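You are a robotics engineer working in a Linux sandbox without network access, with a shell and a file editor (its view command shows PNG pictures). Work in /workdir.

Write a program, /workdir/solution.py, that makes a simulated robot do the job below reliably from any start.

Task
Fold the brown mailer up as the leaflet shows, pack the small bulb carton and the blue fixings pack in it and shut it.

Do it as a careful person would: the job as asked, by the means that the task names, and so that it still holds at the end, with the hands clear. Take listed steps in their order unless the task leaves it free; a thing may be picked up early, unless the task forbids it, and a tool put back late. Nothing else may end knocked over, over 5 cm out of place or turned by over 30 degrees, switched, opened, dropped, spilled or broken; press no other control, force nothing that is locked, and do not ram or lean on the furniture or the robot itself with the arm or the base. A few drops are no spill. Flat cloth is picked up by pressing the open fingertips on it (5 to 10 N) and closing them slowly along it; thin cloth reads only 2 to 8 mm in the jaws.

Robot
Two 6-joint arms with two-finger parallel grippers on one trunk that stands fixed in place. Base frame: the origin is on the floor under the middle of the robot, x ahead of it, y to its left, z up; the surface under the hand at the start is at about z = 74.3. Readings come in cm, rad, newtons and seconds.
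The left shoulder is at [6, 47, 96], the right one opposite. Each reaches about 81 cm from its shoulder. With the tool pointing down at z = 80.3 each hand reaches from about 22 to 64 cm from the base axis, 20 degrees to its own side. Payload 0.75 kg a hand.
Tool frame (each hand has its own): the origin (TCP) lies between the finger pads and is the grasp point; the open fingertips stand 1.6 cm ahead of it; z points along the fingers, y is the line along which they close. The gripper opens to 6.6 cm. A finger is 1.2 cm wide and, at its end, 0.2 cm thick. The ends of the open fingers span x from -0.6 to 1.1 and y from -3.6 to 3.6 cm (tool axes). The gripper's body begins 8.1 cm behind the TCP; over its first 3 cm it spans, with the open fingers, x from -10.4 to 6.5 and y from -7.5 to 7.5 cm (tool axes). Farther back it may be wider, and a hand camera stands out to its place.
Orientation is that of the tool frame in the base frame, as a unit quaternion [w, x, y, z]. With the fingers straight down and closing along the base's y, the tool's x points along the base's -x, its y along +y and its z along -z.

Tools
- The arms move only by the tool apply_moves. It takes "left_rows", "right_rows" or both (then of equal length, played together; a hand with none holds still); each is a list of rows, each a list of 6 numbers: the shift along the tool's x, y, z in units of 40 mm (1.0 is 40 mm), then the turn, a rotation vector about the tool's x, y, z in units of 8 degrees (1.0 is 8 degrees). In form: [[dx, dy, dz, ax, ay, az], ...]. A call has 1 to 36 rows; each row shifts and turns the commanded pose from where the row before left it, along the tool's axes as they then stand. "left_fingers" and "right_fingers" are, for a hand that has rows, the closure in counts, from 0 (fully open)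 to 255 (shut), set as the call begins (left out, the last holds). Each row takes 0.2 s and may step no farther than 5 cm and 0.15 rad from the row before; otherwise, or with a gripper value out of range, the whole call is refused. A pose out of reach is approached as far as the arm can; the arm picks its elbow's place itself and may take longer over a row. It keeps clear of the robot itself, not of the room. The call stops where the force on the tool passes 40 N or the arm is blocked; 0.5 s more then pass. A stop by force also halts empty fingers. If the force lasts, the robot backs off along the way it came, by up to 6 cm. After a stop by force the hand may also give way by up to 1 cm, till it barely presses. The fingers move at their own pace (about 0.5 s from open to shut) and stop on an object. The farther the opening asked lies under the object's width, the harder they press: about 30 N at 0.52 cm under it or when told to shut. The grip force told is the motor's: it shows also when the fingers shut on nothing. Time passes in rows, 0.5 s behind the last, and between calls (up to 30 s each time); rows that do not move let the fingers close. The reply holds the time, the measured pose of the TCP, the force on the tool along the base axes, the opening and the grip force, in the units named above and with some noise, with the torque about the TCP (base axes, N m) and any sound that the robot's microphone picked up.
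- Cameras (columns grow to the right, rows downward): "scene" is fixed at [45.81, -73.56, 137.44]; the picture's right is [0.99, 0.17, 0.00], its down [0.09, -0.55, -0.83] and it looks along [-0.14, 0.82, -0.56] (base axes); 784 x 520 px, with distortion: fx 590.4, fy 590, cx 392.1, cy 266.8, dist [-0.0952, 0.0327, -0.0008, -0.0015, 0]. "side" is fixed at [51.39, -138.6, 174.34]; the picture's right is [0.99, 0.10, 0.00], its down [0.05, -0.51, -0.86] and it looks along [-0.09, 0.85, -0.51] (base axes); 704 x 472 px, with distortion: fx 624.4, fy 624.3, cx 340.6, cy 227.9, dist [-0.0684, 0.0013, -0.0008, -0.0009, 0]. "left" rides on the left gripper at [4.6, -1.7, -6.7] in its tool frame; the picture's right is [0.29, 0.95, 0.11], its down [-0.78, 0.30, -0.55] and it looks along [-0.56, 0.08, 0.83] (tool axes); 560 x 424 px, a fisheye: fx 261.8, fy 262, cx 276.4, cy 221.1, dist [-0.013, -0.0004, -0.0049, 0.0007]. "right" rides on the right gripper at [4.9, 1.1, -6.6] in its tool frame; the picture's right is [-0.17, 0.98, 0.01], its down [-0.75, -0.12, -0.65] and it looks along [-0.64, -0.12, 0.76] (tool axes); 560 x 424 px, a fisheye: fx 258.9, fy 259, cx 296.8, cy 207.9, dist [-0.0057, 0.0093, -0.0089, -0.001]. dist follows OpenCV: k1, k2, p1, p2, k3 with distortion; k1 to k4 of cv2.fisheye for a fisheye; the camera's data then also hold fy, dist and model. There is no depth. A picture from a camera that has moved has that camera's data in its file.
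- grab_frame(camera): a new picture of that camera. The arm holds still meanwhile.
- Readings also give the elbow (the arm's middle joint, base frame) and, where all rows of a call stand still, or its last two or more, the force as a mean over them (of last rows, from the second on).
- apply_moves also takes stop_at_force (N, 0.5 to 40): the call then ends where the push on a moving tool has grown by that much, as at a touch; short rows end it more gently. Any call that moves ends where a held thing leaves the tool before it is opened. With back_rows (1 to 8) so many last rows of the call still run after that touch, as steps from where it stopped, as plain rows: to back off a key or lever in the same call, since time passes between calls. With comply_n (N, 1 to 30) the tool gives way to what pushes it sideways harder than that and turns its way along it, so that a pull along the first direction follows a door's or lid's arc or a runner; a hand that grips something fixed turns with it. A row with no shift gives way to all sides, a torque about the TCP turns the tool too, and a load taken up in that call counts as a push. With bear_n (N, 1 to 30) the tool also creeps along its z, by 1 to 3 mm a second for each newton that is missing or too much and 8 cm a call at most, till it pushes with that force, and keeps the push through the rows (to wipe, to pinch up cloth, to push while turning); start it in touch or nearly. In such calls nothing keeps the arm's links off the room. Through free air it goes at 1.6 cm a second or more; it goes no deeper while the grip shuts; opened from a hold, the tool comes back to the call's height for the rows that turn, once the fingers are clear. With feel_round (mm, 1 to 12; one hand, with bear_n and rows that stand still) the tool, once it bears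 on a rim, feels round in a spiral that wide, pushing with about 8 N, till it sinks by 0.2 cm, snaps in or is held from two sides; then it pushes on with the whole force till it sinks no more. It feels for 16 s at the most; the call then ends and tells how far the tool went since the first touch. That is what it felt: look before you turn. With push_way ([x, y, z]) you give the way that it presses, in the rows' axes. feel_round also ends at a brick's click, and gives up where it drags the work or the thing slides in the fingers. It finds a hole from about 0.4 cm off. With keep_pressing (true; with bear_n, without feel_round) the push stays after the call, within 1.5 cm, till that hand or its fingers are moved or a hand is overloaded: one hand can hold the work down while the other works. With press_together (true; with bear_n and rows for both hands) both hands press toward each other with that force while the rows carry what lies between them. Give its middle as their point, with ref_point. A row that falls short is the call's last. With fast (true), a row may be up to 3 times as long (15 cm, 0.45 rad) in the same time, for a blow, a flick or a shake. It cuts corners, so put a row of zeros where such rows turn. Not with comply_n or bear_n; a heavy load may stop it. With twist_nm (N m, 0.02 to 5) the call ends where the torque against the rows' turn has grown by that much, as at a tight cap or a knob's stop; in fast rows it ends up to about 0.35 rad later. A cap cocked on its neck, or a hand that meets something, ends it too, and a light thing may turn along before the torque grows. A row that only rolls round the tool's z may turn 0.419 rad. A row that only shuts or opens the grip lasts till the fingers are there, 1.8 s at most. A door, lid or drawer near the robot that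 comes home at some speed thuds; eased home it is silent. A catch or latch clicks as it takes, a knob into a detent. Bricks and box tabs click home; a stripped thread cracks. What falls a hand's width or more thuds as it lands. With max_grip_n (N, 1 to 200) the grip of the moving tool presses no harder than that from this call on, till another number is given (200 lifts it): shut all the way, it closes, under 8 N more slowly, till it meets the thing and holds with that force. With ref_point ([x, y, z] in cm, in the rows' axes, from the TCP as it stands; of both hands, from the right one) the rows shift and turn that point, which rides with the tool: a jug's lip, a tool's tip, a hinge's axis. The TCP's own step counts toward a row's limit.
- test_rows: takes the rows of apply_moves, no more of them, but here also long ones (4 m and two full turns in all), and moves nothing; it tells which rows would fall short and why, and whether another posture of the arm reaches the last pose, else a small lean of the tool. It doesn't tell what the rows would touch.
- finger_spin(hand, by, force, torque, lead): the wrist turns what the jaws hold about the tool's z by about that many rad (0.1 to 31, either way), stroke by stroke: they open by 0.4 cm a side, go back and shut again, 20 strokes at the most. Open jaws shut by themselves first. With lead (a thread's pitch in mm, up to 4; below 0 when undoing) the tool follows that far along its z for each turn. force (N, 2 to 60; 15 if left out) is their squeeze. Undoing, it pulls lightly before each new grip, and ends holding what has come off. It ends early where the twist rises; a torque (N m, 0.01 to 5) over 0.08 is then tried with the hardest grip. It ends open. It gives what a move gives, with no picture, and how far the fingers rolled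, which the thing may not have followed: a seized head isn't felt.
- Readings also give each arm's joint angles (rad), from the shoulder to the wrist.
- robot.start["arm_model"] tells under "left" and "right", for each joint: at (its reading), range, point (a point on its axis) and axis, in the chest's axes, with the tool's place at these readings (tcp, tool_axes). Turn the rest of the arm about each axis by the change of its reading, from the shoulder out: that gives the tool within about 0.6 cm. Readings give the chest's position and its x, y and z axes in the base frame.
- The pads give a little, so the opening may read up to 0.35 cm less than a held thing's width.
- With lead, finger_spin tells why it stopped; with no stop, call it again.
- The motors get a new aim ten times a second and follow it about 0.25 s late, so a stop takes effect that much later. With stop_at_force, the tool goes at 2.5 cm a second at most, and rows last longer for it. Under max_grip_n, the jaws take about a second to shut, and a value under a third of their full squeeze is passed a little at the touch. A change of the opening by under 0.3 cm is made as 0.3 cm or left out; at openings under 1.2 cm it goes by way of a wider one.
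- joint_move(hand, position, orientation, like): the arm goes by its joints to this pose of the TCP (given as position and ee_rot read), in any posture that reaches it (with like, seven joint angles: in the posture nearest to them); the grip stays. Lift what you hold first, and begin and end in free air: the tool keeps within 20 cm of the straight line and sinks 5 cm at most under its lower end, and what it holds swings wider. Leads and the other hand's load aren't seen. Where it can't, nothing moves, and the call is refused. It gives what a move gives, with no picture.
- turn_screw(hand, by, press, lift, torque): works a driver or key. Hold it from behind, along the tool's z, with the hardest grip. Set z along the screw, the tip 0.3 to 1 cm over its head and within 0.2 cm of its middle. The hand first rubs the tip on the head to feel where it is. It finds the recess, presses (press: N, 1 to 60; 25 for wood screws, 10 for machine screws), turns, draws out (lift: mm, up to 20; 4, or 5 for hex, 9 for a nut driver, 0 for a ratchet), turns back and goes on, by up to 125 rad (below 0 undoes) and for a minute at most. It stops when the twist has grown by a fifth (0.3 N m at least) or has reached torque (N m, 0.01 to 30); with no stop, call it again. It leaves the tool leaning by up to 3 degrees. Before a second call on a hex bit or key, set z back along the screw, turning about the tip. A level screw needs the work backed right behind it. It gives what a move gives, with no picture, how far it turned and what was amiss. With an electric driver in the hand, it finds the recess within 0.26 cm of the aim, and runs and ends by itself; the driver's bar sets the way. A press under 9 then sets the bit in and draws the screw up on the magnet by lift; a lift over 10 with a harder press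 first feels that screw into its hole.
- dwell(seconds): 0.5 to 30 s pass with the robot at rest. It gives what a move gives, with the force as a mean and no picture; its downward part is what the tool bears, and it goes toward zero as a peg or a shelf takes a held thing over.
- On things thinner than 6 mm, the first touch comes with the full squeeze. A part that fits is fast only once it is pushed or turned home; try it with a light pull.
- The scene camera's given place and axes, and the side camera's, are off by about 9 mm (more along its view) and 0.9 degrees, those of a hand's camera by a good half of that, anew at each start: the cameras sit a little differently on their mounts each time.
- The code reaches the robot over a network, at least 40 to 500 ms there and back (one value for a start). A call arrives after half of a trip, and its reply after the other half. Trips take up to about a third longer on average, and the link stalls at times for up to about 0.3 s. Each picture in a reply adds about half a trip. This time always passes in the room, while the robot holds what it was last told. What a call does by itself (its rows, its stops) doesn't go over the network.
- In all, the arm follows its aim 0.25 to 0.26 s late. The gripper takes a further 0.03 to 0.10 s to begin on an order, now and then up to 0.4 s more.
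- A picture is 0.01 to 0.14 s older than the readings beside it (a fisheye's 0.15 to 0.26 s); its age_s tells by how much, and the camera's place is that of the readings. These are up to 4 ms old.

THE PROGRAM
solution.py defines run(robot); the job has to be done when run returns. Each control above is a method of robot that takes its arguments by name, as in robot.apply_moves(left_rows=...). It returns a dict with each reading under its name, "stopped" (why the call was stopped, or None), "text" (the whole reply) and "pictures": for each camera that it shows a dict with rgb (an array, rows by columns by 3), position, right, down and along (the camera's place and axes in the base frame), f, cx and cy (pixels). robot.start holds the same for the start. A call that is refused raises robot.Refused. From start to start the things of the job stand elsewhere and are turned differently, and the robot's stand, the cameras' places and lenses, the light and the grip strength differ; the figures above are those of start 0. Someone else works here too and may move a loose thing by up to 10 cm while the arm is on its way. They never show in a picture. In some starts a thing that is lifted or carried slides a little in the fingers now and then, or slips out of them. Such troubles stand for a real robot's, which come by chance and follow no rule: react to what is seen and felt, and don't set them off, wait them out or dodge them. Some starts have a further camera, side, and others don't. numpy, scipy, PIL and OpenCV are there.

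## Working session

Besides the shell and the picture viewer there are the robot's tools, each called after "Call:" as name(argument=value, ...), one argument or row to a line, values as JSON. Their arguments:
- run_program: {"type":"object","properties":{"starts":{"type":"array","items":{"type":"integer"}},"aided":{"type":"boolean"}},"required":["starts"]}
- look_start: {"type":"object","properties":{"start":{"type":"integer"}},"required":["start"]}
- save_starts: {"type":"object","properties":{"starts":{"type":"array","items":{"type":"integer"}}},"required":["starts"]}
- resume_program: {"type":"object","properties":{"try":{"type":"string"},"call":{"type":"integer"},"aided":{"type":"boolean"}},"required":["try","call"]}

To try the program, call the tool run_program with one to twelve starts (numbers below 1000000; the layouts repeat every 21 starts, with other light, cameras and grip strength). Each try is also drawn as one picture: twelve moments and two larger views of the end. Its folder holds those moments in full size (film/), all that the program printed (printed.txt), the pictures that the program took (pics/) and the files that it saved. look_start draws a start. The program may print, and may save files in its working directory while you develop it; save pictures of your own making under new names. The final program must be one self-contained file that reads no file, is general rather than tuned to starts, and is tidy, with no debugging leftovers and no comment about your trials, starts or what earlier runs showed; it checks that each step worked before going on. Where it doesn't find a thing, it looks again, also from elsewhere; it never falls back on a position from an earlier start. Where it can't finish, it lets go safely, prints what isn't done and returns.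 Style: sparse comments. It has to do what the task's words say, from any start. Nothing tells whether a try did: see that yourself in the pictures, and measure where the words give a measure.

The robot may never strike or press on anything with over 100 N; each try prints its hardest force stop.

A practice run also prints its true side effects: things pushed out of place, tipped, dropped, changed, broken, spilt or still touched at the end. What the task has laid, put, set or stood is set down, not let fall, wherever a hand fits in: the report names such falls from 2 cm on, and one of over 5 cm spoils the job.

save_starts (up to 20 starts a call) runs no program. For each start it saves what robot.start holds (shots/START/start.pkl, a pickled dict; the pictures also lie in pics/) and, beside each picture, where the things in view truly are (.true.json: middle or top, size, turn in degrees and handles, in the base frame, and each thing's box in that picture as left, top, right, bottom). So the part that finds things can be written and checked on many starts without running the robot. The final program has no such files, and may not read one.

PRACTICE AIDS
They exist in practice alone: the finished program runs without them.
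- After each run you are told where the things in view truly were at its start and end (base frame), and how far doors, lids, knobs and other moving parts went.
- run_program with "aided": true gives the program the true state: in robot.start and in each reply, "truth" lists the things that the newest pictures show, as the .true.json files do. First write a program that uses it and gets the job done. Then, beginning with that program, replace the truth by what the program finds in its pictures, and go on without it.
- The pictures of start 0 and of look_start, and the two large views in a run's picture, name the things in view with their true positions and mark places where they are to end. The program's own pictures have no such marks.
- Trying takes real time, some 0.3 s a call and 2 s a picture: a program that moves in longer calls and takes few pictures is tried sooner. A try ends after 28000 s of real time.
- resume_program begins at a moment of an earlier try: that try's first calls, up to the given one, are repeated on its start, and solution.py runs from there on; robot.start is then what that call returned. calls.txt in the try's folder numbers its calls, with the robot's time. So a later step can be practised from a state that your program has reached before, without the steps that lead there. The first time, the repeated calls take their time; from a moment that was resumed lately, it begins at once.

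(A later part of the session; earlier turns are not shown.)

```bash
cd /workdir; ls; ls src dev; wc -l src/*.py; cat src/00_base.py src/10_arm.py src/20_model.py
```

```text
dev
pics
runs
shots
solution.py
src
start0
tmp
dev:
__pycache__
base.py
build
cal1.py
cal2.py
clear.py
dry
dry.py
exp.py
fing.py
h.py
head.txt
jl.py
kin.py
lib.py
mk
model.py
o
pick_cal.py
show.py
srch.py
t_cal.py
util.py

src:
00_base.py
10_arm.py
20_model.py
30_vision.py
40_rig.py
50_job.py
   87 src/00_base.py
  152 src/10_arm.py
   77 src/20_model.py
  187 src/30_vision.py
  147 src/40_rig.py
  163 src/50_job.py
  813 total
"""Fold the brown mailer, pack the bulb carton and the fixings pack, and shut it.

Lengths are in cm. The mailer's frame has its origin on the table under the middle of the
base, u towards the lid, v to the left. A hand's pose is that of the point between its
fingertips. Moves are written for the right side and mirrored for the left.
"""
import cv2
import numpy as np
from scipy.ndimage import map_coordinates
from scipy.optimize import least_squares
from scipy.spatial.transform import Rotation

X, Y, Z = np.eye(3)
SIDE = {"left": 1.0, "right": -1.0}
OTHER = {"left": "right", "right": "left"}
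MIRROR = np.diag([1.0, -1.0, 1.0, 1.0])
rad, deg = np.radians, np.degrees


class Stuck(Exception):
    """A step that could not be done."""


def unit(v):
    v = np.asarray(v, float)
    return v / np.maximum(np.linalg.norm(v, axis=-1, keepdims=True), 1e-12)


def rotation(w):
    return cv2.Rodrigues(np.asarray(w, float))[0]


def turn_between(A, B):
    return Rotation.from_matrix(A[:3, :3].T @ B[:3, :3]).as_rotvec()


def pose(R=None, p=(0, 0, 0)):
    T = np.eye(4)
    if R is not None:
        T[:3, :3] = R
    T[:3, 3] = p
    return T


def shifted(T, by):
    return pose(T[:3, :3], T[:3, 3] + by)


def inv(T):
    return pose(T[:3, :3].T, -T[:3, :3].T @ T[:3, 3])


def apply(T, points):
    return np.asarray(points, float) @ T[:3, :3].T + T[:3, 3]


def about(point, axis, angle):
    R = rotation(np.asarray(axis, float) * angle)
    return pose(R, np.asarray(point, float) - R @ point)


def flat_pose(x, y, z, yaw):
    return pose(rotation(Z * yaw), (x, y, z))


def levelled(T, z):
    return flat_pose(T[0, 3], T[1, 3], z, np.arctan2(T[1, 0], T[0, 0]))


def blend(A, B, t):
    return pose(A[:3, :3] @ rotation(t * turn_between(A, B)), (1 - t) * A[:3, 3] + t * B[:3, 3])


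def axes_from(z, x):
    z = unit(z)
    x = unit(np.asarray(x, float) - np.dot(x, z) * z)
    return np.array([x, np.cross(z, x), z]).T


def tool(lean_u, lean_v, heading):
    """Axes of a tool that points down, its x at a heading, then tipped towards +u and +v."""
    h = rad(heading)
    return rotation(rad([lean_v, -lean_u, 0])) @ axes_from(-Z, (np.cos(h), np.sin(h), 0))


def sided(hand, T):
    return T if hand == "right" else MIRROR @ T @ MIRROR
# Arms

UPPER_ARM, FOREARM, CRANK = 30.59, 30.0, 0.1956
TIP = np.array([0.36, 0.0, 1.6])
WRIST_TO_TIP = TIP + 20.0 * Z
JOINT_STIFFNESS = np.array([62.0, 240.0, 250.0, 100.0, 140.0, 12.0])
WIDE = 6.6
PLATFORM = np.array([(-40, 17), (-70, 70), (79.3, 83.3)], float)
BODY = np.array([[(-3.2, 1.6), (-7.5, 7.5), (-10.5, -7.2)],
                 [(-11, -3), (-2.3, 2.3), (-13.5, -8.5)],
                 [(2, 6.6), (-1.5, 3.2), (-9.3, -6.2)],
                 [(-3, 2.5), (-2.5, 2.5), (-23, -10)]]) - TIP[:, None]


def shoulder(hand):
    return np.array([6.0, 47.0 * SIDE[hand], 96.0])


def chain(hand, q):
    """Hand pose, joint axes and points on those axes."""
    m = -SIDE[hand]
    R0 = rotation(Z * m * q[0])
    elbow = shoulder(hand) + R0 @ rotation(Y * (q[1] + CRANK)) @ Z * UPPER_ARM
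    R1 = R0 @ rotation(Y * (q[1] + q[2]))
    wrist = elbow + R1[:, 2] * FOREARM
    R2 = R1 @ rotation(Z * m * q[3])
    R = R2 @ rotation(Y * q[4]) @ rotation(Z * m * q[5])
    axes = np.array([m * Z, R0[:, 1], R0[:, 1], m * R1[:, 2], R2[:, 1], m * R[:, 2]])
    points = np.array([shoulder(hand), shoulder(hand), elbow, wrist, wrist, wrist])
    return pose(R, wrist + R @ WRIST_TO_TIP), axes, points


def joints(hand, T):
    w = apply(T, -WRIST_TO_TIP) - shoulder(hand)
    d = np.clip(np.linalg.norm(w), 5.0, UPPER_ARM + FOREARM - 1e-3)
    waist = np.arctan2(w[1], w[0])
    lean = np.arctan2(np.hypot(w[0], w[1]), w[2])
    excess = UPPER_ARM ** 2 - FOREARM ** 2
    upper = lean - np.arccos((d * d + excess) / (2 * UPPER_ARM * d)) - CRANK
    fore = lean + np.arccos((d * d - excess) / (2 * FOREARM * d))
    R = (rotation(Z * waist) @ rotation(Y * fore)).T @ T[:3, :3]
    m = -SIDE[hand]
    return np.array([m * waist, upper, fore - upper, m * np.arctan2(R[1, 2], R[0, 2]),
                     np.arccos(np.clip(R[2, 2], -1, 1)), m * np.arctan2(R[2, 1], -R[2, 0])])


def joint_room(q):
    """Least distance in rad from a joint's end, a straight elbow or a straight wrist."""
    return min(1.15 - q[1], q[2] - 0.55, 2.75 - q[2], 2.9 - abs(q[3]), q[4] - 0.2, 2.0 - q[4],
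               2.92 - abs(q[5]))


def finger_section(back):
    """Extent (x from, x to, y from, y to) of a finger, so far behind its tip."""
    return (np.interp(back, [0, 3, 6.6], [-0.5, -1.55, -3.4]),
            np.interp(back, [0, 3, 4.7, 6.6], [0.5, 1.1, 1.45, 2.0]),
            np.interp(back, [0, 3, 8.8], [0, 0.28, 1.1]),
            np.interp(back, [0, 3, 5, 6.7], [0.2, 1.45, 2.2, 2.6]))


def finger_points(opening, pitch=0.5):
    back = np.arange(0, 8.8, pitch)
    x0, x1, y0, y1 = finger_section(back)
    return np.vstack([np.c_[x, s * (opening / 2 + y), -back]
                      for s in (1, -1) for x in (x0, x1) for y in (y0, y1)])


def box_points(box):
    grid = np.stack(np.meshgrid(*[np.linspace(a, b, int((b - a) / 2) + 2) for a, b in box]), -1)
    grid = grid.reshape(-1, 3)
    return grid[((grid == box[:, 0]) | (grid == box[:, 1])).sum(1) >= 2]


BODY_POINTS = np.vstack([box_points(box) for box in BODY])


def hand_points(hand, T, opening):
    return apply(T, np.vstack([BODY_POINTS * [1, -SIDE[hand], 1], finger_points(opening, 1.5)]))


def outside(excess):
    return np.linalg.norm(np.maximum(excess, 0), axis=-1) + np.minimum(excess.max(-1), 0)


def box_distance(points, box):
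    return outside(np.maximum(box[..., 0] - points, points - box[..., 1]))


def body_distance(hand, T, points):
    local = apply(inv(T), points) * [1, -SIDE[hand], 1]
    return box_distance(local[:, None], BODY).min()


def finger_distance(T, opening, points):
    x, y, z = apply(inv(T), points).T
    y = np.abs(y) - opening / 2
    x0, x1, y0, y1 = finger_section(-z)
    return outside(np.c_[np.maximum(x0 - x, x - x1) * 0.95, np.maximum(y0 - y, (y - y1) * 0.92),
                         np.maximum(z, -z - 8.8)]).min()


class Arm:
    """One arm: its calibration, and the rows that make its soft joints follow a path."""

    def __init__(self, hand, reply):
        self.hand = hand
        self.offset = np.zeros(6)
        self.drag = np.zeros(6)
        self.trim = np.zeros(6)
        self.read(reply)
        self.width = self.opening
        self.mount = None
        self.resync()

    def read(self, reply):
        self.q = np.delete(np.asarray(reply[self.hand + "_joint angles"], float), 2)
        self.opening = reply[self.hand + "_opening"]
        self.felt = np.asarray(reply[self.hand + "_contact_force"], float)

    @property
    def pose(self):
        return chain(self.hand, self.q + self.offset)[0]

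    def resync(self):
        self.goal, self.push = self.pose, np.zeros(3)
        self.sent = self.command(self.goal, self.push)

    def command(self, T, push):
        """The TCP pose to ask for so that the hand rests at T and pushes with that force."""
        q = joints(self.hand, T)
        _, axes, points = chain(self.hand, q)
        reach = 0.6 * np.sin(q[1] + 0.2) + 0.4 * np.sin(q[1] + q[2]) - 0.75
        sag = np.array([0, 17 + 28 * reach, 6, 0, 0, 0]) / 1000
        friction = np.array([2, 13 + 12 * reach, 7.5, 3, 4, 3]) / 1000
        strain = np.cross(axes, T[:3, 3] - points) @ push / 100 / JOINT_STIFFNESS
        aim = q - self.offset - sag + self.drag * friction + strain + self.trim
        return chain(self.hand, aim)[0] @ pose(None, -TIP)

    def correct(self):
        """Learns from where the free arm came to rest."""
        miss = joints(self.hand, self.goal) - self.offset - self.q
        self.trim = np.clip(self.trim + 0.85 * miss, -0.02, 0.02)

    def row(self, T, push):
        moved = joints(self.hand, T) - joints(self.hand, self.goal)
        self.drag = np.clip(self.drag + moved / 0.005, -1, 1)
        self.goal, self.push = T, push
        aim = self.command(T, push)
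        shift, turn = apply(inv(self.sent), aim[:3, 3]), turn_between(self.sent, aim)
        part = 1 / max(1.0, np.linalg.norm(shift) / 4.9, np.linalg.norm(turn) / 0.148)
        self.sent = self.sent @ pose(rotation(turn * part), shift * part)
        return [float(v) for v in np.r_[shift / 4, turn / rad(8)] * part]
# The mailer

CARD = 0.3


def blank_panels():
    """name: (parent, point on the crease, crease axis, outline), as the blank lies flat."""
    def both(half):
        return half + [(u, -v) for u, v in half[::-1]]

    notch = [(-11.15 + 0.95 * np.sin(a), 0.95 * np.cos(a)) for a in rad([0, 35, 70])]
    tuck = [(26.83, 5.4), (26.7, 6.3), (26.1, 7.2), (25, 7.6), (21.71, 7.75)]
    ear = [(5.65, 8.99), (10.95, 8.99), (10.8, 11.3), (9.3, 13.75), (6.1, 13.75), (5.65, 13.2)]
    wing = [(11.4, 8.2), (20.85, 8.2), (19.25, 12.92), (15.85, 12.92), (13.9, 11.7), (13, 11.05),
            (12.1, 10), (11.55, 9)]
    outer = [(-5.55, 9.33), (5.55, 9.33), (5.55, 15.14), (-5.55, 15.14)]
    top = [(-5.15, 15.14), (5.15, 15.14), (5.15, 15.82), (-5.15, 15.82)]
    inner = [(-5.15, 15.82), (5.15, 15.82), (4.87, 21.25), (-4.87, 21.25)]
    panels = {
        "base": (None, None, None, both([(5.4, 9.33), (-5.4, 9.33)])),
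        "front": ("base", (-5.4, 0), Y, both([(-5.4, 8.99), (-11.15, 8.99)] + notch)),
        "back": ("base", (5.4, 0), -Y, both([(11.22, 8.99), (5.4, 8.99)])),
        "lid": ("back", (11.22, 0), -Y, both([(21.71, 8.2), (11.22, 8.2)])),
        "tuck": ("lid", (21.71, 0), -Y, both(tuck)),
    }
    for side, s in SIDE.items():
        for name, parent, outline in (
                ("back ear", "back", ear), ("front ear", "front", [(-u, v) for u, v in ear[::-1]]),
                ("wing", "lid", wing), ("outer", "base", outer),
                ("top", side + " outer", top), ("inner", side + " top", inner)):
            crease = (0, s * min(v for _, v in outline))
            panels[f"{side} {name}"] = (parent, crease, s * X, [(u, s * v) for u, v in outline][::int(s)])
    return panels


PANELS = blank_panels()
CREASES = list(PANELS)[1:]
OUTLINES = {name: np.array(panel[3], float) for name, panel in PANELS.items()}


def fold(angles):
    """Pose of each panel in the mailer's frame, for crease angles in degrees."""
    frames = {"base": np.eye(4)}
    for name in CREASES:
        parent, point, axis, _ = PANELS[name]
        frames[name] = frames[parent] @ about([*point, CARD / 2], axis, rad(angles.get(name, 0.0)))
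    return frames


def depth_in(name, point):
    return cv2.pointPolygonTest(OUTLINES[name].astype(np.float32), (float(point[0]), float(point[1])), True)


def rim(name, pitch):
    """Points along a panel's outline, and the outward directions there."""
    points, normals = [], []
    for a, b in zip(OUTLINES[name], np.roll(OUTLINES[name], -1, 0)):
        count = int(np.linalg.norm(b - a) / pitch + 0.5)
        along = unit(b - a)
        points += [[*(a + (b - a) * (k + 0.5) / count), CARD / 2] for k in range(count)]
        normals += [[along[1], -along[0], 0]] * count
    return np.array(points), np.array(normals)


def face(name, pitch):
    low, high = OUTLINES[name].min(0), OUTLINES[name].max(0)
    us, vs = [np.linspace(a, b, int((b - a) / pitch) + 3)[1:-1] for a, b in zip(low, high)]
    return np.array([(u, v, CARD / 2) for u in us for v in vs if depth_in(name, (u, v)) > 0.2])


SURFACE = {name: np.vstack([np.c_[outline, np.full(len(outline), CARD / 2)], rim(name, 0.8)[0], face(name, 1.6)])
           for name, outline in OUTLINES.items()}


def card_points(angles, skip=()):
    frames = fold(angles)
    return np.vstack([apply(frames[name], SURFACE[name]) for name in PANELS if name not in skip])
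```

```bash
cd /workdir; cat src/40_rig.py src/50_job.py
```

```text
# Moving

class Rig:
    """Both arms, what is known of the mailer, and moves that keep clear of it."""

    def __init__(self, robot):
        self.robot = robot
        self.arms = {hand: Arm(hand, robot.start) for hand in SIDE}
        for hand, arm in self.arms.items():
            arm.mount = inv(arm.pose) @ Picture(robot.start["pictures"][hand]).T
            arm.sent = pose(tool(0, 0, 180), apply(arm.pose, -TIP) + 0.65 * Z)
        self.M = flat_pose(35, 0, 74.3, 0)
        self.angles = dict.fromkeys(CREASES, 0.0)
        self.items = {}
        self.heard = ""

    def note(self, reply):
        for arm in self.arms.values():
            arm.read(reply)
        self.heard += reply["text"]

    def wait(self, seconds):
        self.note(self.robot.dwell(seconds=float(np.clip(seconds, 0.5, 30))))

    def look(self, hand):
        arm = self.arms[hand]
        picture = Picture(self.robot.grab_frame(camera=hand)["pictures"][hand])
        picture.T, picture.q = arm.pose @ arm.mount, arm.q
        return picture

    def play(self, tracks, grip=None, **options):
        """Sends one row for each (pose, push) of the tracks; False if the robot cut them short."""
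        for hand, width in (grip or {}).items():
            self.arms[hand].width = width
            options[hand + "_fingers"] = int(round(255 * (1 - np.clip(width / WIDE, 0, 1))))
        for first in range(0, max(map(len, tracks.values())), 36):
            rows = {hand + "_rows": [self.arms[hand].row(*point) for point in track[first:first + 36]]
                    for hand, track in tracks.items()}
            reply = self.robot.apply_moves(**rows, **options)
            self.note(reply)
            if reply["stopped"] or "out of reach" in reply["text"]:
                for hand in tracks:
                    self.arms[hand].resync()
                return False
        return True

    def move(self, hand, path, push=(0, 0, 0), step=1.0, grip=None, **options):
        """Goes through the poses in straight lines while the push changes evenly to the one given."""
        arm = self.arms[hand]
        poses = [arm.goal]
        for T in np.reshape(path, (-1, 4, 4)):
            last = poses[-1]
            count = int(max(np.linalg.norm(T[:3, 3] - last[:3, 3]) / step,
                            np.linalg.norm(turn_between(last, T)) / 0.1)) + 1
            poses += [blend(last, T, (k + 1) / count) for k in range(count)]
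        poses += poses[-1:] * int(np.linalg.norm(np.subtract(push, arm.push)) / 4 + 2 - len(poses))
        pushes = np.linspace(arm.push, push, len(poses))
        return self.play({hand: list(zip(poses, pushes))[1:]}, None if grip is None else {hand: grip}, **options)

    def approach(self, hand, T, within=0.13):
        """Goes to T through free air, and again the same way for as long as the hand lands off it."""
        arm = self.arms[hand]
        path, origin = [T, T], arm.goal
        for _ in range(4):
            self.move(hand, path, step=0.6)
            if np.linalg.norm((arm.pose - T)[:3, 3] * (1, 1, 0.5)) < within:
                break
            arm.correct()
            path = [origin, origin, T, T]

    def sweep(self, routes, grip=None):
        """Moves hands along routes of joint angles."""
        tracks = {}
        for hand, route in routes.items():
            route = [joints(hand, self.arms[hand].goal), *route]
            tracks[hand] = []
            for a, b in zip(route, route[1:]):
                way = [chain(hand, q)[0] for q in np.linspace(a, b, 9)]
                pace = max(max(np.linalg.norm(B[:3, 3] - A[:3, 3]) / 3, np.linalg.norm(turn_between(A, B)) / 0.13)
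                           for A, B in zip(way, way[1:]))
                count = int(max(8 * pace, np.abs(b - a).max() / 0.2)) + 2
                tracks[hand] += [(chain(hand, q)[0], np.zeros(3)) for q in np.linspace(a, b, count)[1:]]
        length = max(map(len, tracks.values())) + 2
        return self.play({hand: track + track[-1:] * (length - len(track)) for hand, track in tracks.items()}, grip)

    def obstacles(self, hand):
        other = self.arms[OTHER[hand]]
        things = [apply(T, box_points(np.c_[-size, size] / 2)) for T, size in self.items.values()]
        return np.vstack([apply(self.M, card_points(self.angles)), *things,
                          hand_points(other.hand, other.pose, other.opening)])

    def clearance(self, hand, T, opening, obstacles):
        own = hand_points(hand, T, opening)
        return min(body_distance(hand, T, obstacles), finger_distance(T, opening, obstacles),
                   box_distance(own, PLATFORM).min(), own[:, 2].min() - self.M[2, 3],
                   self.back_limit - own[:, 0].max())

    def route(self, hand, T, margin=1.5):
        """A short list of joint angles that leads to T and keeps the hand clear of everything."""
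        arm, obstacles = self.arms[hand], self.obstacles(hand)
        start, end = joints(hand, arm.goal), joints(hand, T)
        scale = np.array([55, 50, 35, 15, 22, 10])

        def room(q):
            return self.clearance(hand, chain(hand, q)[0], arm.opening, obstacles)

        ends = [(q, room(q)) for q in (start, end)]

        def free(a, b):
            count = int(np.linalg.norm((b - a) * scale) / 1.2) + 2
            for q in np.linspace(a, b, count)[np.argsort(np.arange(count) % 4, kind="stable")]:
                least = min(margin, *[had - 0.15 + 0.1 * np.linalg.norm((q - e) * scale) for e, had in ends])
                if room(q) < least:
                    return False
            return True

        if free(start, end):
            return [end]
        random = np.random.default_rng(0)
        trees = [[[start]], [[end]]]
        for attempt in range(1500):
            tree, facing = trees[attempt % 2], trees[1 - attempt % 2]
            branch = tree[random.integers(len(tree))]
            last = chain(hand, branch[-1])[0]
            away = random.uniform(0, 5) * Z - random.uniform(0, 5) * last[:3, 2] + random.normal(0, 2.5, 3)
            q = joints(hand, shifted(last, away))
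            q[3:] += random.uniform(0, 0.6) * random.integers(2) * (facing[0][0] - q)[3:]
            if joint_room(q) < min(0, joint_room(branch[-1])) or not free(branch[-1], q):
                continue
            tree.append(branch + [q])
            nearest = min(facing, key=lambda way: np.linalg.norm((way[-1] - q) * scale) - 3 * len(way))
            if free(q, nearest[-1]):
                way = (tree[-1] + nearest[::-1])[::1 if attempt % 2 == 0 else -1]
                for k in range(len(way) - 2, 0, -1):
                    if free(way[k - 1], way[k + 1]):
                        del way[k]
                return way[1:]
        raise Stuck(f"the {hand} hand finds no clear way")

    def travel(self, hand, T, grip=None):
        if grip is not None and abs(grip - self.arms[hand].width) > 0.05:
            self.move(hand, self.arms[hand].goal, grip=grip)
        self.arms[hand].trim = np.zeros(6)
        if not self.sweep({hand: self.route(hand, T)}):
            raise Stuck(f"the {hand} hand was stopped on its way")

    back_limit = 57.0
# The job

SURVEY = [(36, -22, 22, 0, 0, -170), (47, -14, 11, 10, -10, -30), (28, -19, 11, 30, 15, -50),
          (29, -10, 10, 25, 5, 140), (41, -8, 13, -25, 50, 70), (37, -23, 10, -20, 35, -160),
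          (37, -20, 9, -30, 50, -60), (33, -24, 14, 5, 15, -110)]


class Job(Rig):
    def survey(self):
        """Finds the flat blank and calibrates both arms on it."""
        pictures = {hand: [] for hand in SIDE}
        for x, y, z, *attitude in SURVEY:
            q = joints("right", pose(tool(*attitude), (x, y, self.M[2, 3] + z)))
            routes = {}
            for hand, arm in self.arms.items():
                between = chain(hand, (q + joints(hand, arm.goal)) / 2)[0]
                routes[hand] = [joints(hand, shifted(between, (0, 7 * SIDE[hand], 3))), q]
            self.sweep(routes)
            for hand in SIDE:
                pictures[hand].append(self.look(hand))
        self.M = find_blank(pictures["left"] + pictures["right"], self.M[2, 3])
        self.M, good = calibrate(self.arms, pictures, self.M)
        if not good:
            raise Stuck("the flat mailer was not found")

    def at(self, hand, R, point, lead=(0, 0, 0)):
        """The hand's pose that puts its own point lead at a point of the mailer's frame."""
        return self.M @ sided(hand, pose(R, np.asarray(point, float) - R @ lead))

    def hold(self, hand, R, point, force=8.0, opening=WIDE):
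        T = self.at(hand, R, (*point, CARD), (-0.49 * np.sign(R[2, 0]), 0, 0))
        self.travel(hand, shifted(T, 2 * Z), opening)
        self.move(hand, T, step=0.7)
        self.move(hand, T, push=-force * Z)

    def let_go(self, hand):
        T = self.arms[hand].goal
        self.move(hand, shifted(T, 0.2 * Z), step=0.1)
        self.move(hand, shifted(T, 2 * Z))

    def park(self, hand):
        self.travel(hand, self.at(hand, tool(0, 30, -110), (0, -20, 9)))

    def slide(self, hand, goal):
        arm = self.arms[hand]
        self.hold(hand, tool(0, 12, -90), (-3.8, -4))
        grasp, held = inv(self.M) @ arm.goal, inv(arm.pose) @ self.M
        push = 3 * unit((goal @ grasp - arm.goal)[:3, 3]) - 8 * Z
        self.move(hand, [blend(self.M, goal, t) @ grasp for t in (0.2, 0.4, 0.6, 0.8, 1, 1)], push=push)
        self.M = levelled(arm.pose @ held, self.M[2, 3])
        self.let_go(hand)

    def frame(self, hand, panel, **angles):
        """A panel's pose, as if on the right side, with some creases set to other angles."""
        def full(name):
            return name if name in PANELS else f"{hand} {name}".replace("_", " ")

        return sided(hand, fold({**self.angles, **{full(name): a for name, a in angles.items()}})[full(panel)])

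    def pry(self, hand, crease, radius, along, heading, lean, stay=0.0, squeeze=8):
        """Pins the card inside a crease with one finger and tips the panel up by its edge with the other."""
        _, point, axis, _ = PANELS[crease.format("right")]
        out, angle = np.cross(Z, axis), rad(max(self.angles[crease.format(hand)], 0))
        inside = min(WIDE - 0.3 - radius * np.cos(angle), 1.6)
        pivot = [*point, CARD] + along * np.abs(axis) - inside * out
        R = tool(0, 0, heading)
        depth = radius * np.sin(angle)

        def held(angle, slack=0.0):
            x, z = inside + radius * np.cos(angle), radius * np.sin(angle) - CARD
            tilt = np.arctan2(z, x) - np.arcsin(depth / np.hypot(x, z))
            width = np.sqrt(x * x + z * z - depth ** 2) + slack
            return self.at(hand, rotation(axis * tilt) @ R, pivot, -Y * np.sign(R[:, 1] @ out) * width / 2), tilt

        arm, start, press = self.arms[hand], held(angle, 0.3)[0], -(6 + 1.5 * squeeze) * Z
        self.travel(hand, shifted(start, (2.3 + depth) * Z), inside + radius * np.cos(angle) + 0.3)
        self.approach(hand, shifted(start, (0.6 + depth) * Z))
        self.move(hand, start, step=0.4)
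        self.move(hand, start, push=press)
        self.move(hand, [held(angle)[0]] * 6, push=press, grip=0, max_grip_n=squeeze)
        path = [T for T, tilt in map(held, np.arange(angle, rad(110), 0.05)) if tilt < rad(lean)]
        self.move(hand, path, push=press)
        if stay and arm.opening > 4:
            self.wait(stay)
        self.move(hand, [arm.goal] * 4, grip=WIDE, max_grip_n=200)
        self.move(hand, shifted(arm.goal, -(2.5 + depth) * arm.goal[:3, 2]))

    def scoop(self, hand, panel, radius, along, heading, angles, opening=3.5):
        """Poses that bring a leaning finger under a pried edge and fold the panel with it."""
        _, point, axis, _ = PANELS[panel if panel in PANELS else "right " + panel]
        out, R = np.cross(Z, axis), rotation(axis * rad(-40)) @ tool(0, 0, heading)
        lead = Y * np.sign(R[:, 1] @ out) * opening / 2
        path = []
        for angle in angles:
            T = self.frame(hand, panel, **{panel: angle})
            edge = apply(T, [*point, 0] + radius * out + along * np.abs(axis))
            tip = edge + R[:, 2] * min(1.3, (edge[2] - 0.1) / 0.77) if angle < 50 else edge - 1.3 * T[:3, :3] @ out
            path += [self.at(hand, R, tip + shift, lead) for shift in ([0] if path else [out + 2 * Z, out, 0])]
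        return path

    def raise_back(self, hand):
        other = OTHER[hand]

        def fork(wall, ear, radius, past, slant, aside=0.0):
            T = self.frame(hand, "back ear", back=wall, back_ear=ear)
            R = T[:3, :3] @ axes_from(rotation(Z * rad(slant)) @ Y, -X)
            return self.at(hand, R, apply(T, (5.4 + radius, -8.99 - past, CARD / 2 + aside)))

        self.pry(hand, "{} back ear", 4.76, 7.7, 180, 27, 3)
        self.observe("pried", **{hand + " back ear": 12})
        self.hold(other, tool(0, 40, -90), (-4, -13.2), 10)
        self.observe("held")
        path = self.scoop(hand, "back ear", 4.76, 7.7, 180, np.linspace(self.angles[hand + " back ear"], 50, 8))
        self.travel(hand, path[0], 3.5)
        self.move(hand, [*path, fork(0, 50, 3, 2, 30, 1.4)], step=0.6)
        self.move(hand, fork(0, 50, 3, 1.8, 30, 0.4), step=0.4, grip=1.3)
        self.move(hand, [fork(0, 50, 3, 1.8, 30)] * 4, grip=0)
        self.let_go(other)
        self.park(other)
        self.move(hand, [fork(wall, np.interp(wall, (15, 70, 90), (50, 10, -3)), 3, 1.8, 30) for wall in range(10, 101, 10)])
        self.wait(4)
        self.move(hand, [fork(wall, 0, 3.3, 1.8, 30) for wall in range(90, 50, -8)])
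        self.move(hand, [fork(56, 0, 3.3, 1.8, 30)] * 3, grip=2.2)
        self.push_back(hand)

    def push_back(self, hand):
        other = OTHER[hand]
        self.observe("half", back=50, **{hand + " back ear": 8})
        self.hold(other, tool(0, 40, -90), (-4, -13.2), 18)

        def behind(wall, opening, v=-7.7, gap=0.0):
            R = rotation(-Y * rad(min(wall, 45 + wall / 3))) @ axes_from(rotation(Z * rad(np.interp(wall, (110, 158), (27, 40)))) @ Y, -X)
            return self.at(hand, R, apply(self.frame(hand, "back", back=wall), (10, v, -gap)), (0.3, -opening / 2, 0))

        wall = self.angles["back"]
        self.move(hand, [behind(wall, 2.2, -11, 0.6), behind(wall, 2.2, gap=0.6)], step=0.6)
        self.move(hand, [behind(wall, 2.2, gap=0.6), behind(wall, 5.5, gap=0.6)], step=0.6, grip=WIDE)
        for angle in (70, 90, 110, 130, 145, 158):
            path = [behind(a, WIDE) for a in np.linspace(wall, angle, 5)[1:]]
            self.move(hand, path, push=self.M[:3, :3] @ self.frame(hand, "back", back=angle)[:3, 2] * min(3, (angle - 50) / 20))
            self.dbg(hand, back=angle)
            wall = angle
        self.wait(10)
        self.dbg(hand, back=angle)
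        self.move(hand, [behind(a, WIDE) for a in np.linspace(wall, 75, 12)[1:]] + [behind(75, WIDE, -16)])
        self.let_go(other)
        self.observe("up", back=90)

    def raise_front(self, hand):
        other = OTHER[hand]
        self.pry(hand, "front", 5.7, -6, -90, 25, 4, 10)
        self.observe("pried", front=11)
        self.hold(other, tool(0, 40, -90), (2.2, -13.2), 15, 4)
        self.observe("held")
        path = self.scoop(hand, "front", 5.75, 3.5, -90, np.linspace(self.angles["front"], 158, 25))
        self.travel(hand, path[0], 3.5)
        for k in range(3, len(path), 4):
            self.move(hand, path[k * (k > 3):k + 4], step=0.7)
            self.dbg(hand, front=self.angles["front"] + (k + 1) * 6.1)
        self.wait(10)
        self.move(hand, path[:10:-2])
        self.let_go(other)
        self.observe("up", front=90)
```

```bash
cd /workdir; cat dev/h.py dev/mk dev/dry dev/o dev/srch.py; cat /tmp/a.py
```

```text
"""Dev harness: logging robot, truth, marks for resume, dry run."""
import sys,os,pickle,copy,contextlib,glob,time,traceback
sys.path.insert(0,'/workdir/dev')
import util as U
import lib
from lib import *
np.set_printoptions(precision=2,suppress=True,linewidth=200)
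NAME={'':'base','front wall':'front','back wall':'back','lid':'lid','tuck flap':'tuck'}
SHORT={'front':'F','back':'B','lid':'L','tuck':'T'}
for s in SIDE:
    for a,b,c in (('front ear','front ear','fe'),('back ear','back ear','be'),('outer wall','outer','o'),('wall top','top','t'),('inner wall','inner','i'),('lid wing','wing','w')):
        NAME[s+' '+a]=s+' '+b; SHORT[s+' '+b]=s[0]+c
def yaw(M): return np.arctan2(M[1,0],M[0,0])
class Spy:
    def __init__(s,robot):
        s.r=robot; s.start=robot.start if 'left' in robot.start.get('pictures',{}) else {**robot.start,'pictures':U.start(0)['pictures']}; s.Refused=robot.Refused; s.n=0; s.log=[]; s.ang=dict.fromkeys(CREASES,0.); s.Mt=None; s.G=np.eye(4); s.T={}; s.marks={}; s.tag=''; s.said={}; s.t=0; s.tilt=0; s.verbose=None; s.take(robot.start); s.rig=None
    def take(s,r):
        s.t=r.get('time',s.t); fresh={t['name']:t for t in r.get('truth',[])}; s.T.update(fresh)
        s.fresh={NAME[n[13:]]:t for n,t in fresh.items() if n.startswith('brown mailer') and n[13:] in NAME}
        for n,t in s.fresh.items():
            if 'now' in t: s.ang[n]=t['now']
        F=fold(s.ang); A=[];B=[]
        def known(n): return n=='base' or n in s.fresh and known(PANELS[n][0])
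        for k,n in NAME.items():
            if n in s.fresh and known(n): A.append(apply(F[n],[*U.CEN[k],.15])); B.append(s.fresh[n]['centre'])
        if len(A)>2:
            A=np.array(A);B=np.array(B);a=A-A.mean(0);b=B-B.mean(0)
            R=rotation(Z*np.arctan2((a[:,0]*b[:,1]-a[:,1]*b[:,0]).sum(),(a*b)[:,:2].sum())); s.Mt=pose(R,B.mean(0)-R@A.mean(0))
        if 'base' in s.fresh: s.tilt=s.fresh['base'].get('tilt',0)
    def __getattr__(s,name):
        if name.startswith('__'): raise AttributeError
        def call(**k):
            r=getattr(s.r,name)(**k); s.n+=1; s.take(r)
            e=dict(kind=name,n=s.n,tag=s.tag,ang=dict(s.ang),fresh=set(s.fresh),Mt=s.Mt,G=s.G,tilt=s.tilt,state=s.state(),items={k:v for k,v in s.T.items() if k in('small bulb carton','blue fixings pack')})
            if name=='grab_frame': e.update(cam=k['camera'],pic=r['pictures'][k['camera']],kind='pic',M=s.Mt,truth={})
            else:
                e.update(text=r['text'])
                extra=[l for l in r['text'].split('\n') if not l.startswith(('time','left_','right_','chest','left joints','right joints','stop'))]
                if extra or r.get('stopped'): print('   !',s.n,r.get('stopped'),[x.replace('out of reach, approached as far as the arm can','OOR') for x in extra])
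            s.log.append(e)
            if s.verbose and name!='grab_frame': s.rig.note(r); s.say(name[:2],s.verbose)
            return r
        return call
    def state(s): return copy.deepcopy({k:v for k,v in vars(s.rig).items() if k not in ('robot','heard') and not callable(v)})
    def mark(s,name,quiet=False):
        s.marks[name]=dict(rig=s.state(),spy=copy.deepcopy({k:getattr(s,k) for k in ('n','ang','Mt','G','T')}))
        if not quiet: print(f'== {name} call {s.n} t{s.t:.0f}')
    def restore(s,run,name):
        m=pickle.load(open(U.rundir(run)+'/marks.pkl','rb'))[name]; vars(s.rig).update(m['rig']); vars(s).update(m['spy'])
        for a in s.rig.arms.values(): vars(a).setdefault('trim',np.zeros(6))
    def gauge(s):
        if s.Mt is not None: s.G=s.rig.M@inv(s.Mt)
    def sync(s):
        if isinstance(s.r,Fake): return
        z=s.rig.M[2,3]; s.rig.M=s.G@s.Mt; s.rig.M[2,3]=z; s.rig.angles.update(s.ang)
    def pic(s,cam,tag=''):
        s.tag=tag; s.grab_frame(camera=cam); s.tag=''
    def say(s,tag,h=None):
        f=lambda v,k=1:','.join(f'{round(x,k)+0:.{k}f}' for x in v); t=f'{s.n} {tag}'
        if h: a=s.rig.arms[h]; t+=f" {h[0]} {f(apply(inv(s.rig.M),a.pose[:3,3]))} lag {f(10*(a.pose[:3,3]-a.goal[:3,3]),0)} F {f(a.felt,0)} g{a.opening:.2f}"
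        if s.Mt is not None:
            D=inv(s.rig.M)@s.G@s.Mt; v=np.r_[D[:3,3],deg(yaw(D))/5]
            if np.abs(v-s.said.get('M',0)).max()>.12 or s.tilt: t+=f' dM {f(D[:3,3])},{deg(yaw(D)):.1f}'+(f' tilt{s.tilt}' if s.tilt else ''); s.said['M']=v
            for n in CREASES:
                if abs(s.ang[n]-s.said.get(n,0))>1: t+=f' {SHORT[n]}={s.ang[n]:.0f}'; s.said[n]=s.ang[n]
        print(t)
    def steps(s,hand,track,n,cams=(),tag='',**k):
        for i in range(0,len(track),n):
            ok=s.rig.play({hand:track[i:i+n]},**k)
            for c in cams: s.pic(c,f'{tag}{i+n}')
            s.say(f'{tag}{i+n}',hand)
            if not ok: raise Stuck('stopped')
class Fake:
    Refused=Exception
    def __init__(s,S): s.start=U.start(S); s.start['truth']=list(U.truth(S).values()); s.t=0
    def sync(s): pass
    def reply(s):
        r=dict(text='time',stopped=None,time=s.t)
        for h,a in s.spy.rig.arms.items(): r.update({h+'_joint angles':np.insert(joints(h,a.goal)-a.offset,2,0),h+'_opening':a.width,h+'_contact_force':[0,0,0]})
        return r
    def grab_frame(s,camera): return dict(pictures={camera:s.start['pictures'].get(camera,s.start['pictures']['scene'])})
    def dwell(s,seconds): s.t+=seconds; return s.reply()
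    def apply_moves(s,**k):
        s.t+=.7+.2*len(k.get('left_rows') or k['right_rows']); rig=s.spy.rig; W={}
        for h,Ts in s.rows.items():
            a=rig.arms[h]; o=rig.arms[OTHER[h]]
            for T in Ts:
                P=hand_points(h,T,a.width); O=hand_points(o.hand,o.goal,o.width)
                for key,v,lim in (('joint',joint_room(joints(h,T)),0),('plat',box_distance(P,PLATFORM).min(),1),('table',apply(T,BODY_POINTS*[1,-SIDE[h],1])[:,2].min()-rig.M[2,3],1),('hands',min(body_distance(h,T,O),body_distance(o.hand,o.goal,P),finger_distance(T,a.width,O)) if len(s.rows)==1 else 9,1.4)):
                    if v<min(lim,W.get(h[0]+key,9)): W[h[0]+key]=round(float(v),2)
        s.rows={}
        if W: print(f'   warn {s.spy.n+1}: {W}')
        return s.reply()
def launch(robot,main,cls=None):
    spy=Spy(robot); rig=spy.rig=(cls or getattr(lib,'Job',Rig))(spy)
    def observe(tag,**expect):
        rig.angles.update(expect); spy.pic('left',tag); spy.pic('right',tag); rig.wait(.5); spy.say(tag); spy.sync(); spy.mark(tag+str(spy.n),True)
    def dbg(hand,**ang):
        a=rig.arms[hand]; ang={(n if n in PANELS else hand+' '+n.replace('_',' ')):v for n,v in ang.items()}; tag=' '.join(f'{v:.0f}' for v in ang.values())
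        if spy.dry: report(rig,hand,a.goal,{**rig.angles,**ang},a.width,tag)
        else: spy.pic(spy.cam or hand,'d'+tag); spy.say('d'+tag,hand)
    spy.cam='scene'; rig.dbg=dbg
    if not hasattr(rig,'observe'): rig.observe=observe
    if isinstance(robot,Fake):
        robot.spy=spy; robot.rows={}; row=Arm.row
        def spyrow(a,T,p): robot.rows.setdefault(a.hand,[]).append(T); return row(a,T,p)
        Arm.row=spyrow; spy.dry=True; main(rig,spy); print('calls',spy.n,'time',round(robot.t)); return
    spy.dry=False
    with open('out.txt','w',buffering=1) as f, contextlib.redirect_stdout(f):
        try: main(rig,spy)
        except Exception: print(traceback.format_exc()[-700:])
        finally: pickle.dump(spy.log,open('log.pkl','wb')); pickle.dump(spy.marks,open('marks.pkl','wb'))
def report(j,hand,T,ang,width,tag=''):
    q=joints(hand,T); F=fold(ang); o=j.arms[OTHER[hand]]; P=hand_points(hand,T,width); O=hand_points(o.hand,o.goal,o.width)
    C={n:apply(j.M@F[n],SURFACE[n]) for n in PANELS}
    b=min((body_distance(hand,T,c),n) for n,c in C.items())
    fp=apply(T,finger_points(width,.25)); f=[]
    for n,c in C.items():
        l=apply(inv(j.M@F[n]),fp); d=finger_distance(T,width,c)
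        for p in l[np.abs(l[:,2]-.15)<d]:
            if depth_in(n,p)>0: d=min(d,abs(p[2]-.15))
        f.append((d-.15,n))
    hands=min(body_distance(hand,T,O),body_distance(o.hand,o.goal,P),finger_distance(T,width,O),finger_distance(o.goal,o.width,P))
    print(f"{tag} q345 {q[3]:.1f} {q[4]:.2f} {q[5]:.1f} room {joint_room(q):.2f} hands {hands:.1f} plat {box_distance(P,PLATFORM).min():.1f} tab {apply(T,BODY_POINTS*[1,-SIDE[hand],1])[:,2].min()-j.M[2,3]:.1f}/{fp[:,2].min()-j.M[2,3]:.1f} xmax {P[:,0].max():.0f} body {SHORT.get(b[1],'b')} {b[0]:.1f} fing",' '.join(f"{SHORT.get(n,'b')} {d:.1f}" for d,n in sorted(f) if d<.8))
def check(j,hand,crease,lead,keys,width=WIDE):
    for k in keys:
        T=j.stroke(hand,crease,lead,[(0,*k[1:])])[0][0]; report(j,hand,T,{**j.angles,crease.format(hand):k[1]},width,str(k[1]))
#!/bin/bash
{ echo "import sys; sys.path.insert(0,'/workdir/dev')
from h import *
def run(robot): launch(robot,main)"; cat; } > /workdir/solution.py
/workdir/dev/dry $1
#!/bin/bash
/workdir/dev/build; cd /workdir/tmp; python3 -c "
import sys; sys.path[:0]=['/workdir/dev','/workdir']
import h,solution
h.Spy.say=lambda *a:None
solution.run(h.Fake(${1:-7}))"
#!/bin/bash
cd /workdir
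n=$(ls runs | tail -1 | cut -d_ -f1)
for d in runs/${n}_*; do echo "== $d"; cat $d/out.txt | tr -s ' ' | cut -c1-260; done
[ -n "$1" ] && python3 dev/show.py l "$@"
true
from h import *
import itertools
DENSE={n:np.vstack([SURFACE[n],face(n,.6),rim(n,.3)[0]]) for n in PANELS}
def score(T,M,ang,w,skip=(),extra=None,det=False,fcap=.5):
    """T in mailer frame, right hand"""
    key=(tuple(sorted(ang.items())),skip)
    if key not in score.c:
        F=fold(ang); score.c[key]=(card_points(ang),np.vstack([apply(F[n],DENSE[n]) for n in PANELS if n not in skip]))
    C,D=score.c[key]; W=M@T; r=joint_room(joints('right',W))
    if r<-.1 and not det: return 8*r
    P=hand_points('right',T,w); D=D[np.linalg.norm(D-T[:3,3],axis=1)<10]
    d=dict(j=8*r,body=body_distance('right',T,C)-.15,tab=P[:len(BODY_POINTS),2].min()-.3,plat=box_distance(apply(M,P),PLATFORM).min(),fing=1.5/fcap*(finger_distance(T,w,D)-.15) if len(D) else 9)
    if extra is not None: d['o']=min(body_distance('right',T,extra),finger_distance(T,w,extra))
    return {k:round(float(v),1) for k,v in d.items()} if det else min(d.values())
score.c={}
def best(keys,M,w,lead=(0,0,0),skip=(),extra=None,n=4,LU=range(-30,61,10),LV=range(-30,71,10),H=range(-180,180,15),**k):
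    out=[]
    for att in itertools.product(LU,LV,H):
        R=tool(*att); v=9
        for ang,p in keys[::-1]:
            v=min(v,score(pose(R,p-R@lead),M,ang,w,skip,extra,**k))
            if v<-.3: break
        out.append((v,att))
    for v,att in sorted(out)[::-1][:n]:
        R=tool(*att); D=[score(pose(R,p-R@lead),M,ang,w,skip,extra,True,**k) for ang,p in keys]; print('  ',att,{a:min(d[a] for d in D) for a in D[0]})
from srch import *
M=flat_pose(38,0,74,0)
for ear,sg in (('right back ear',1),('right front ear',-1)):
    def key(a): ang={'back':88,'front':88,ear:a}; return ang,apply(fold(ang)[ear],(sg*8.2,-12.6,-.2))
    for A in ((0,45,90,120,145),(0,45),(90,120,145)):
        print(ear,A); best([key(a) for a in A],M,0,skip=(ear,),n=3)
```

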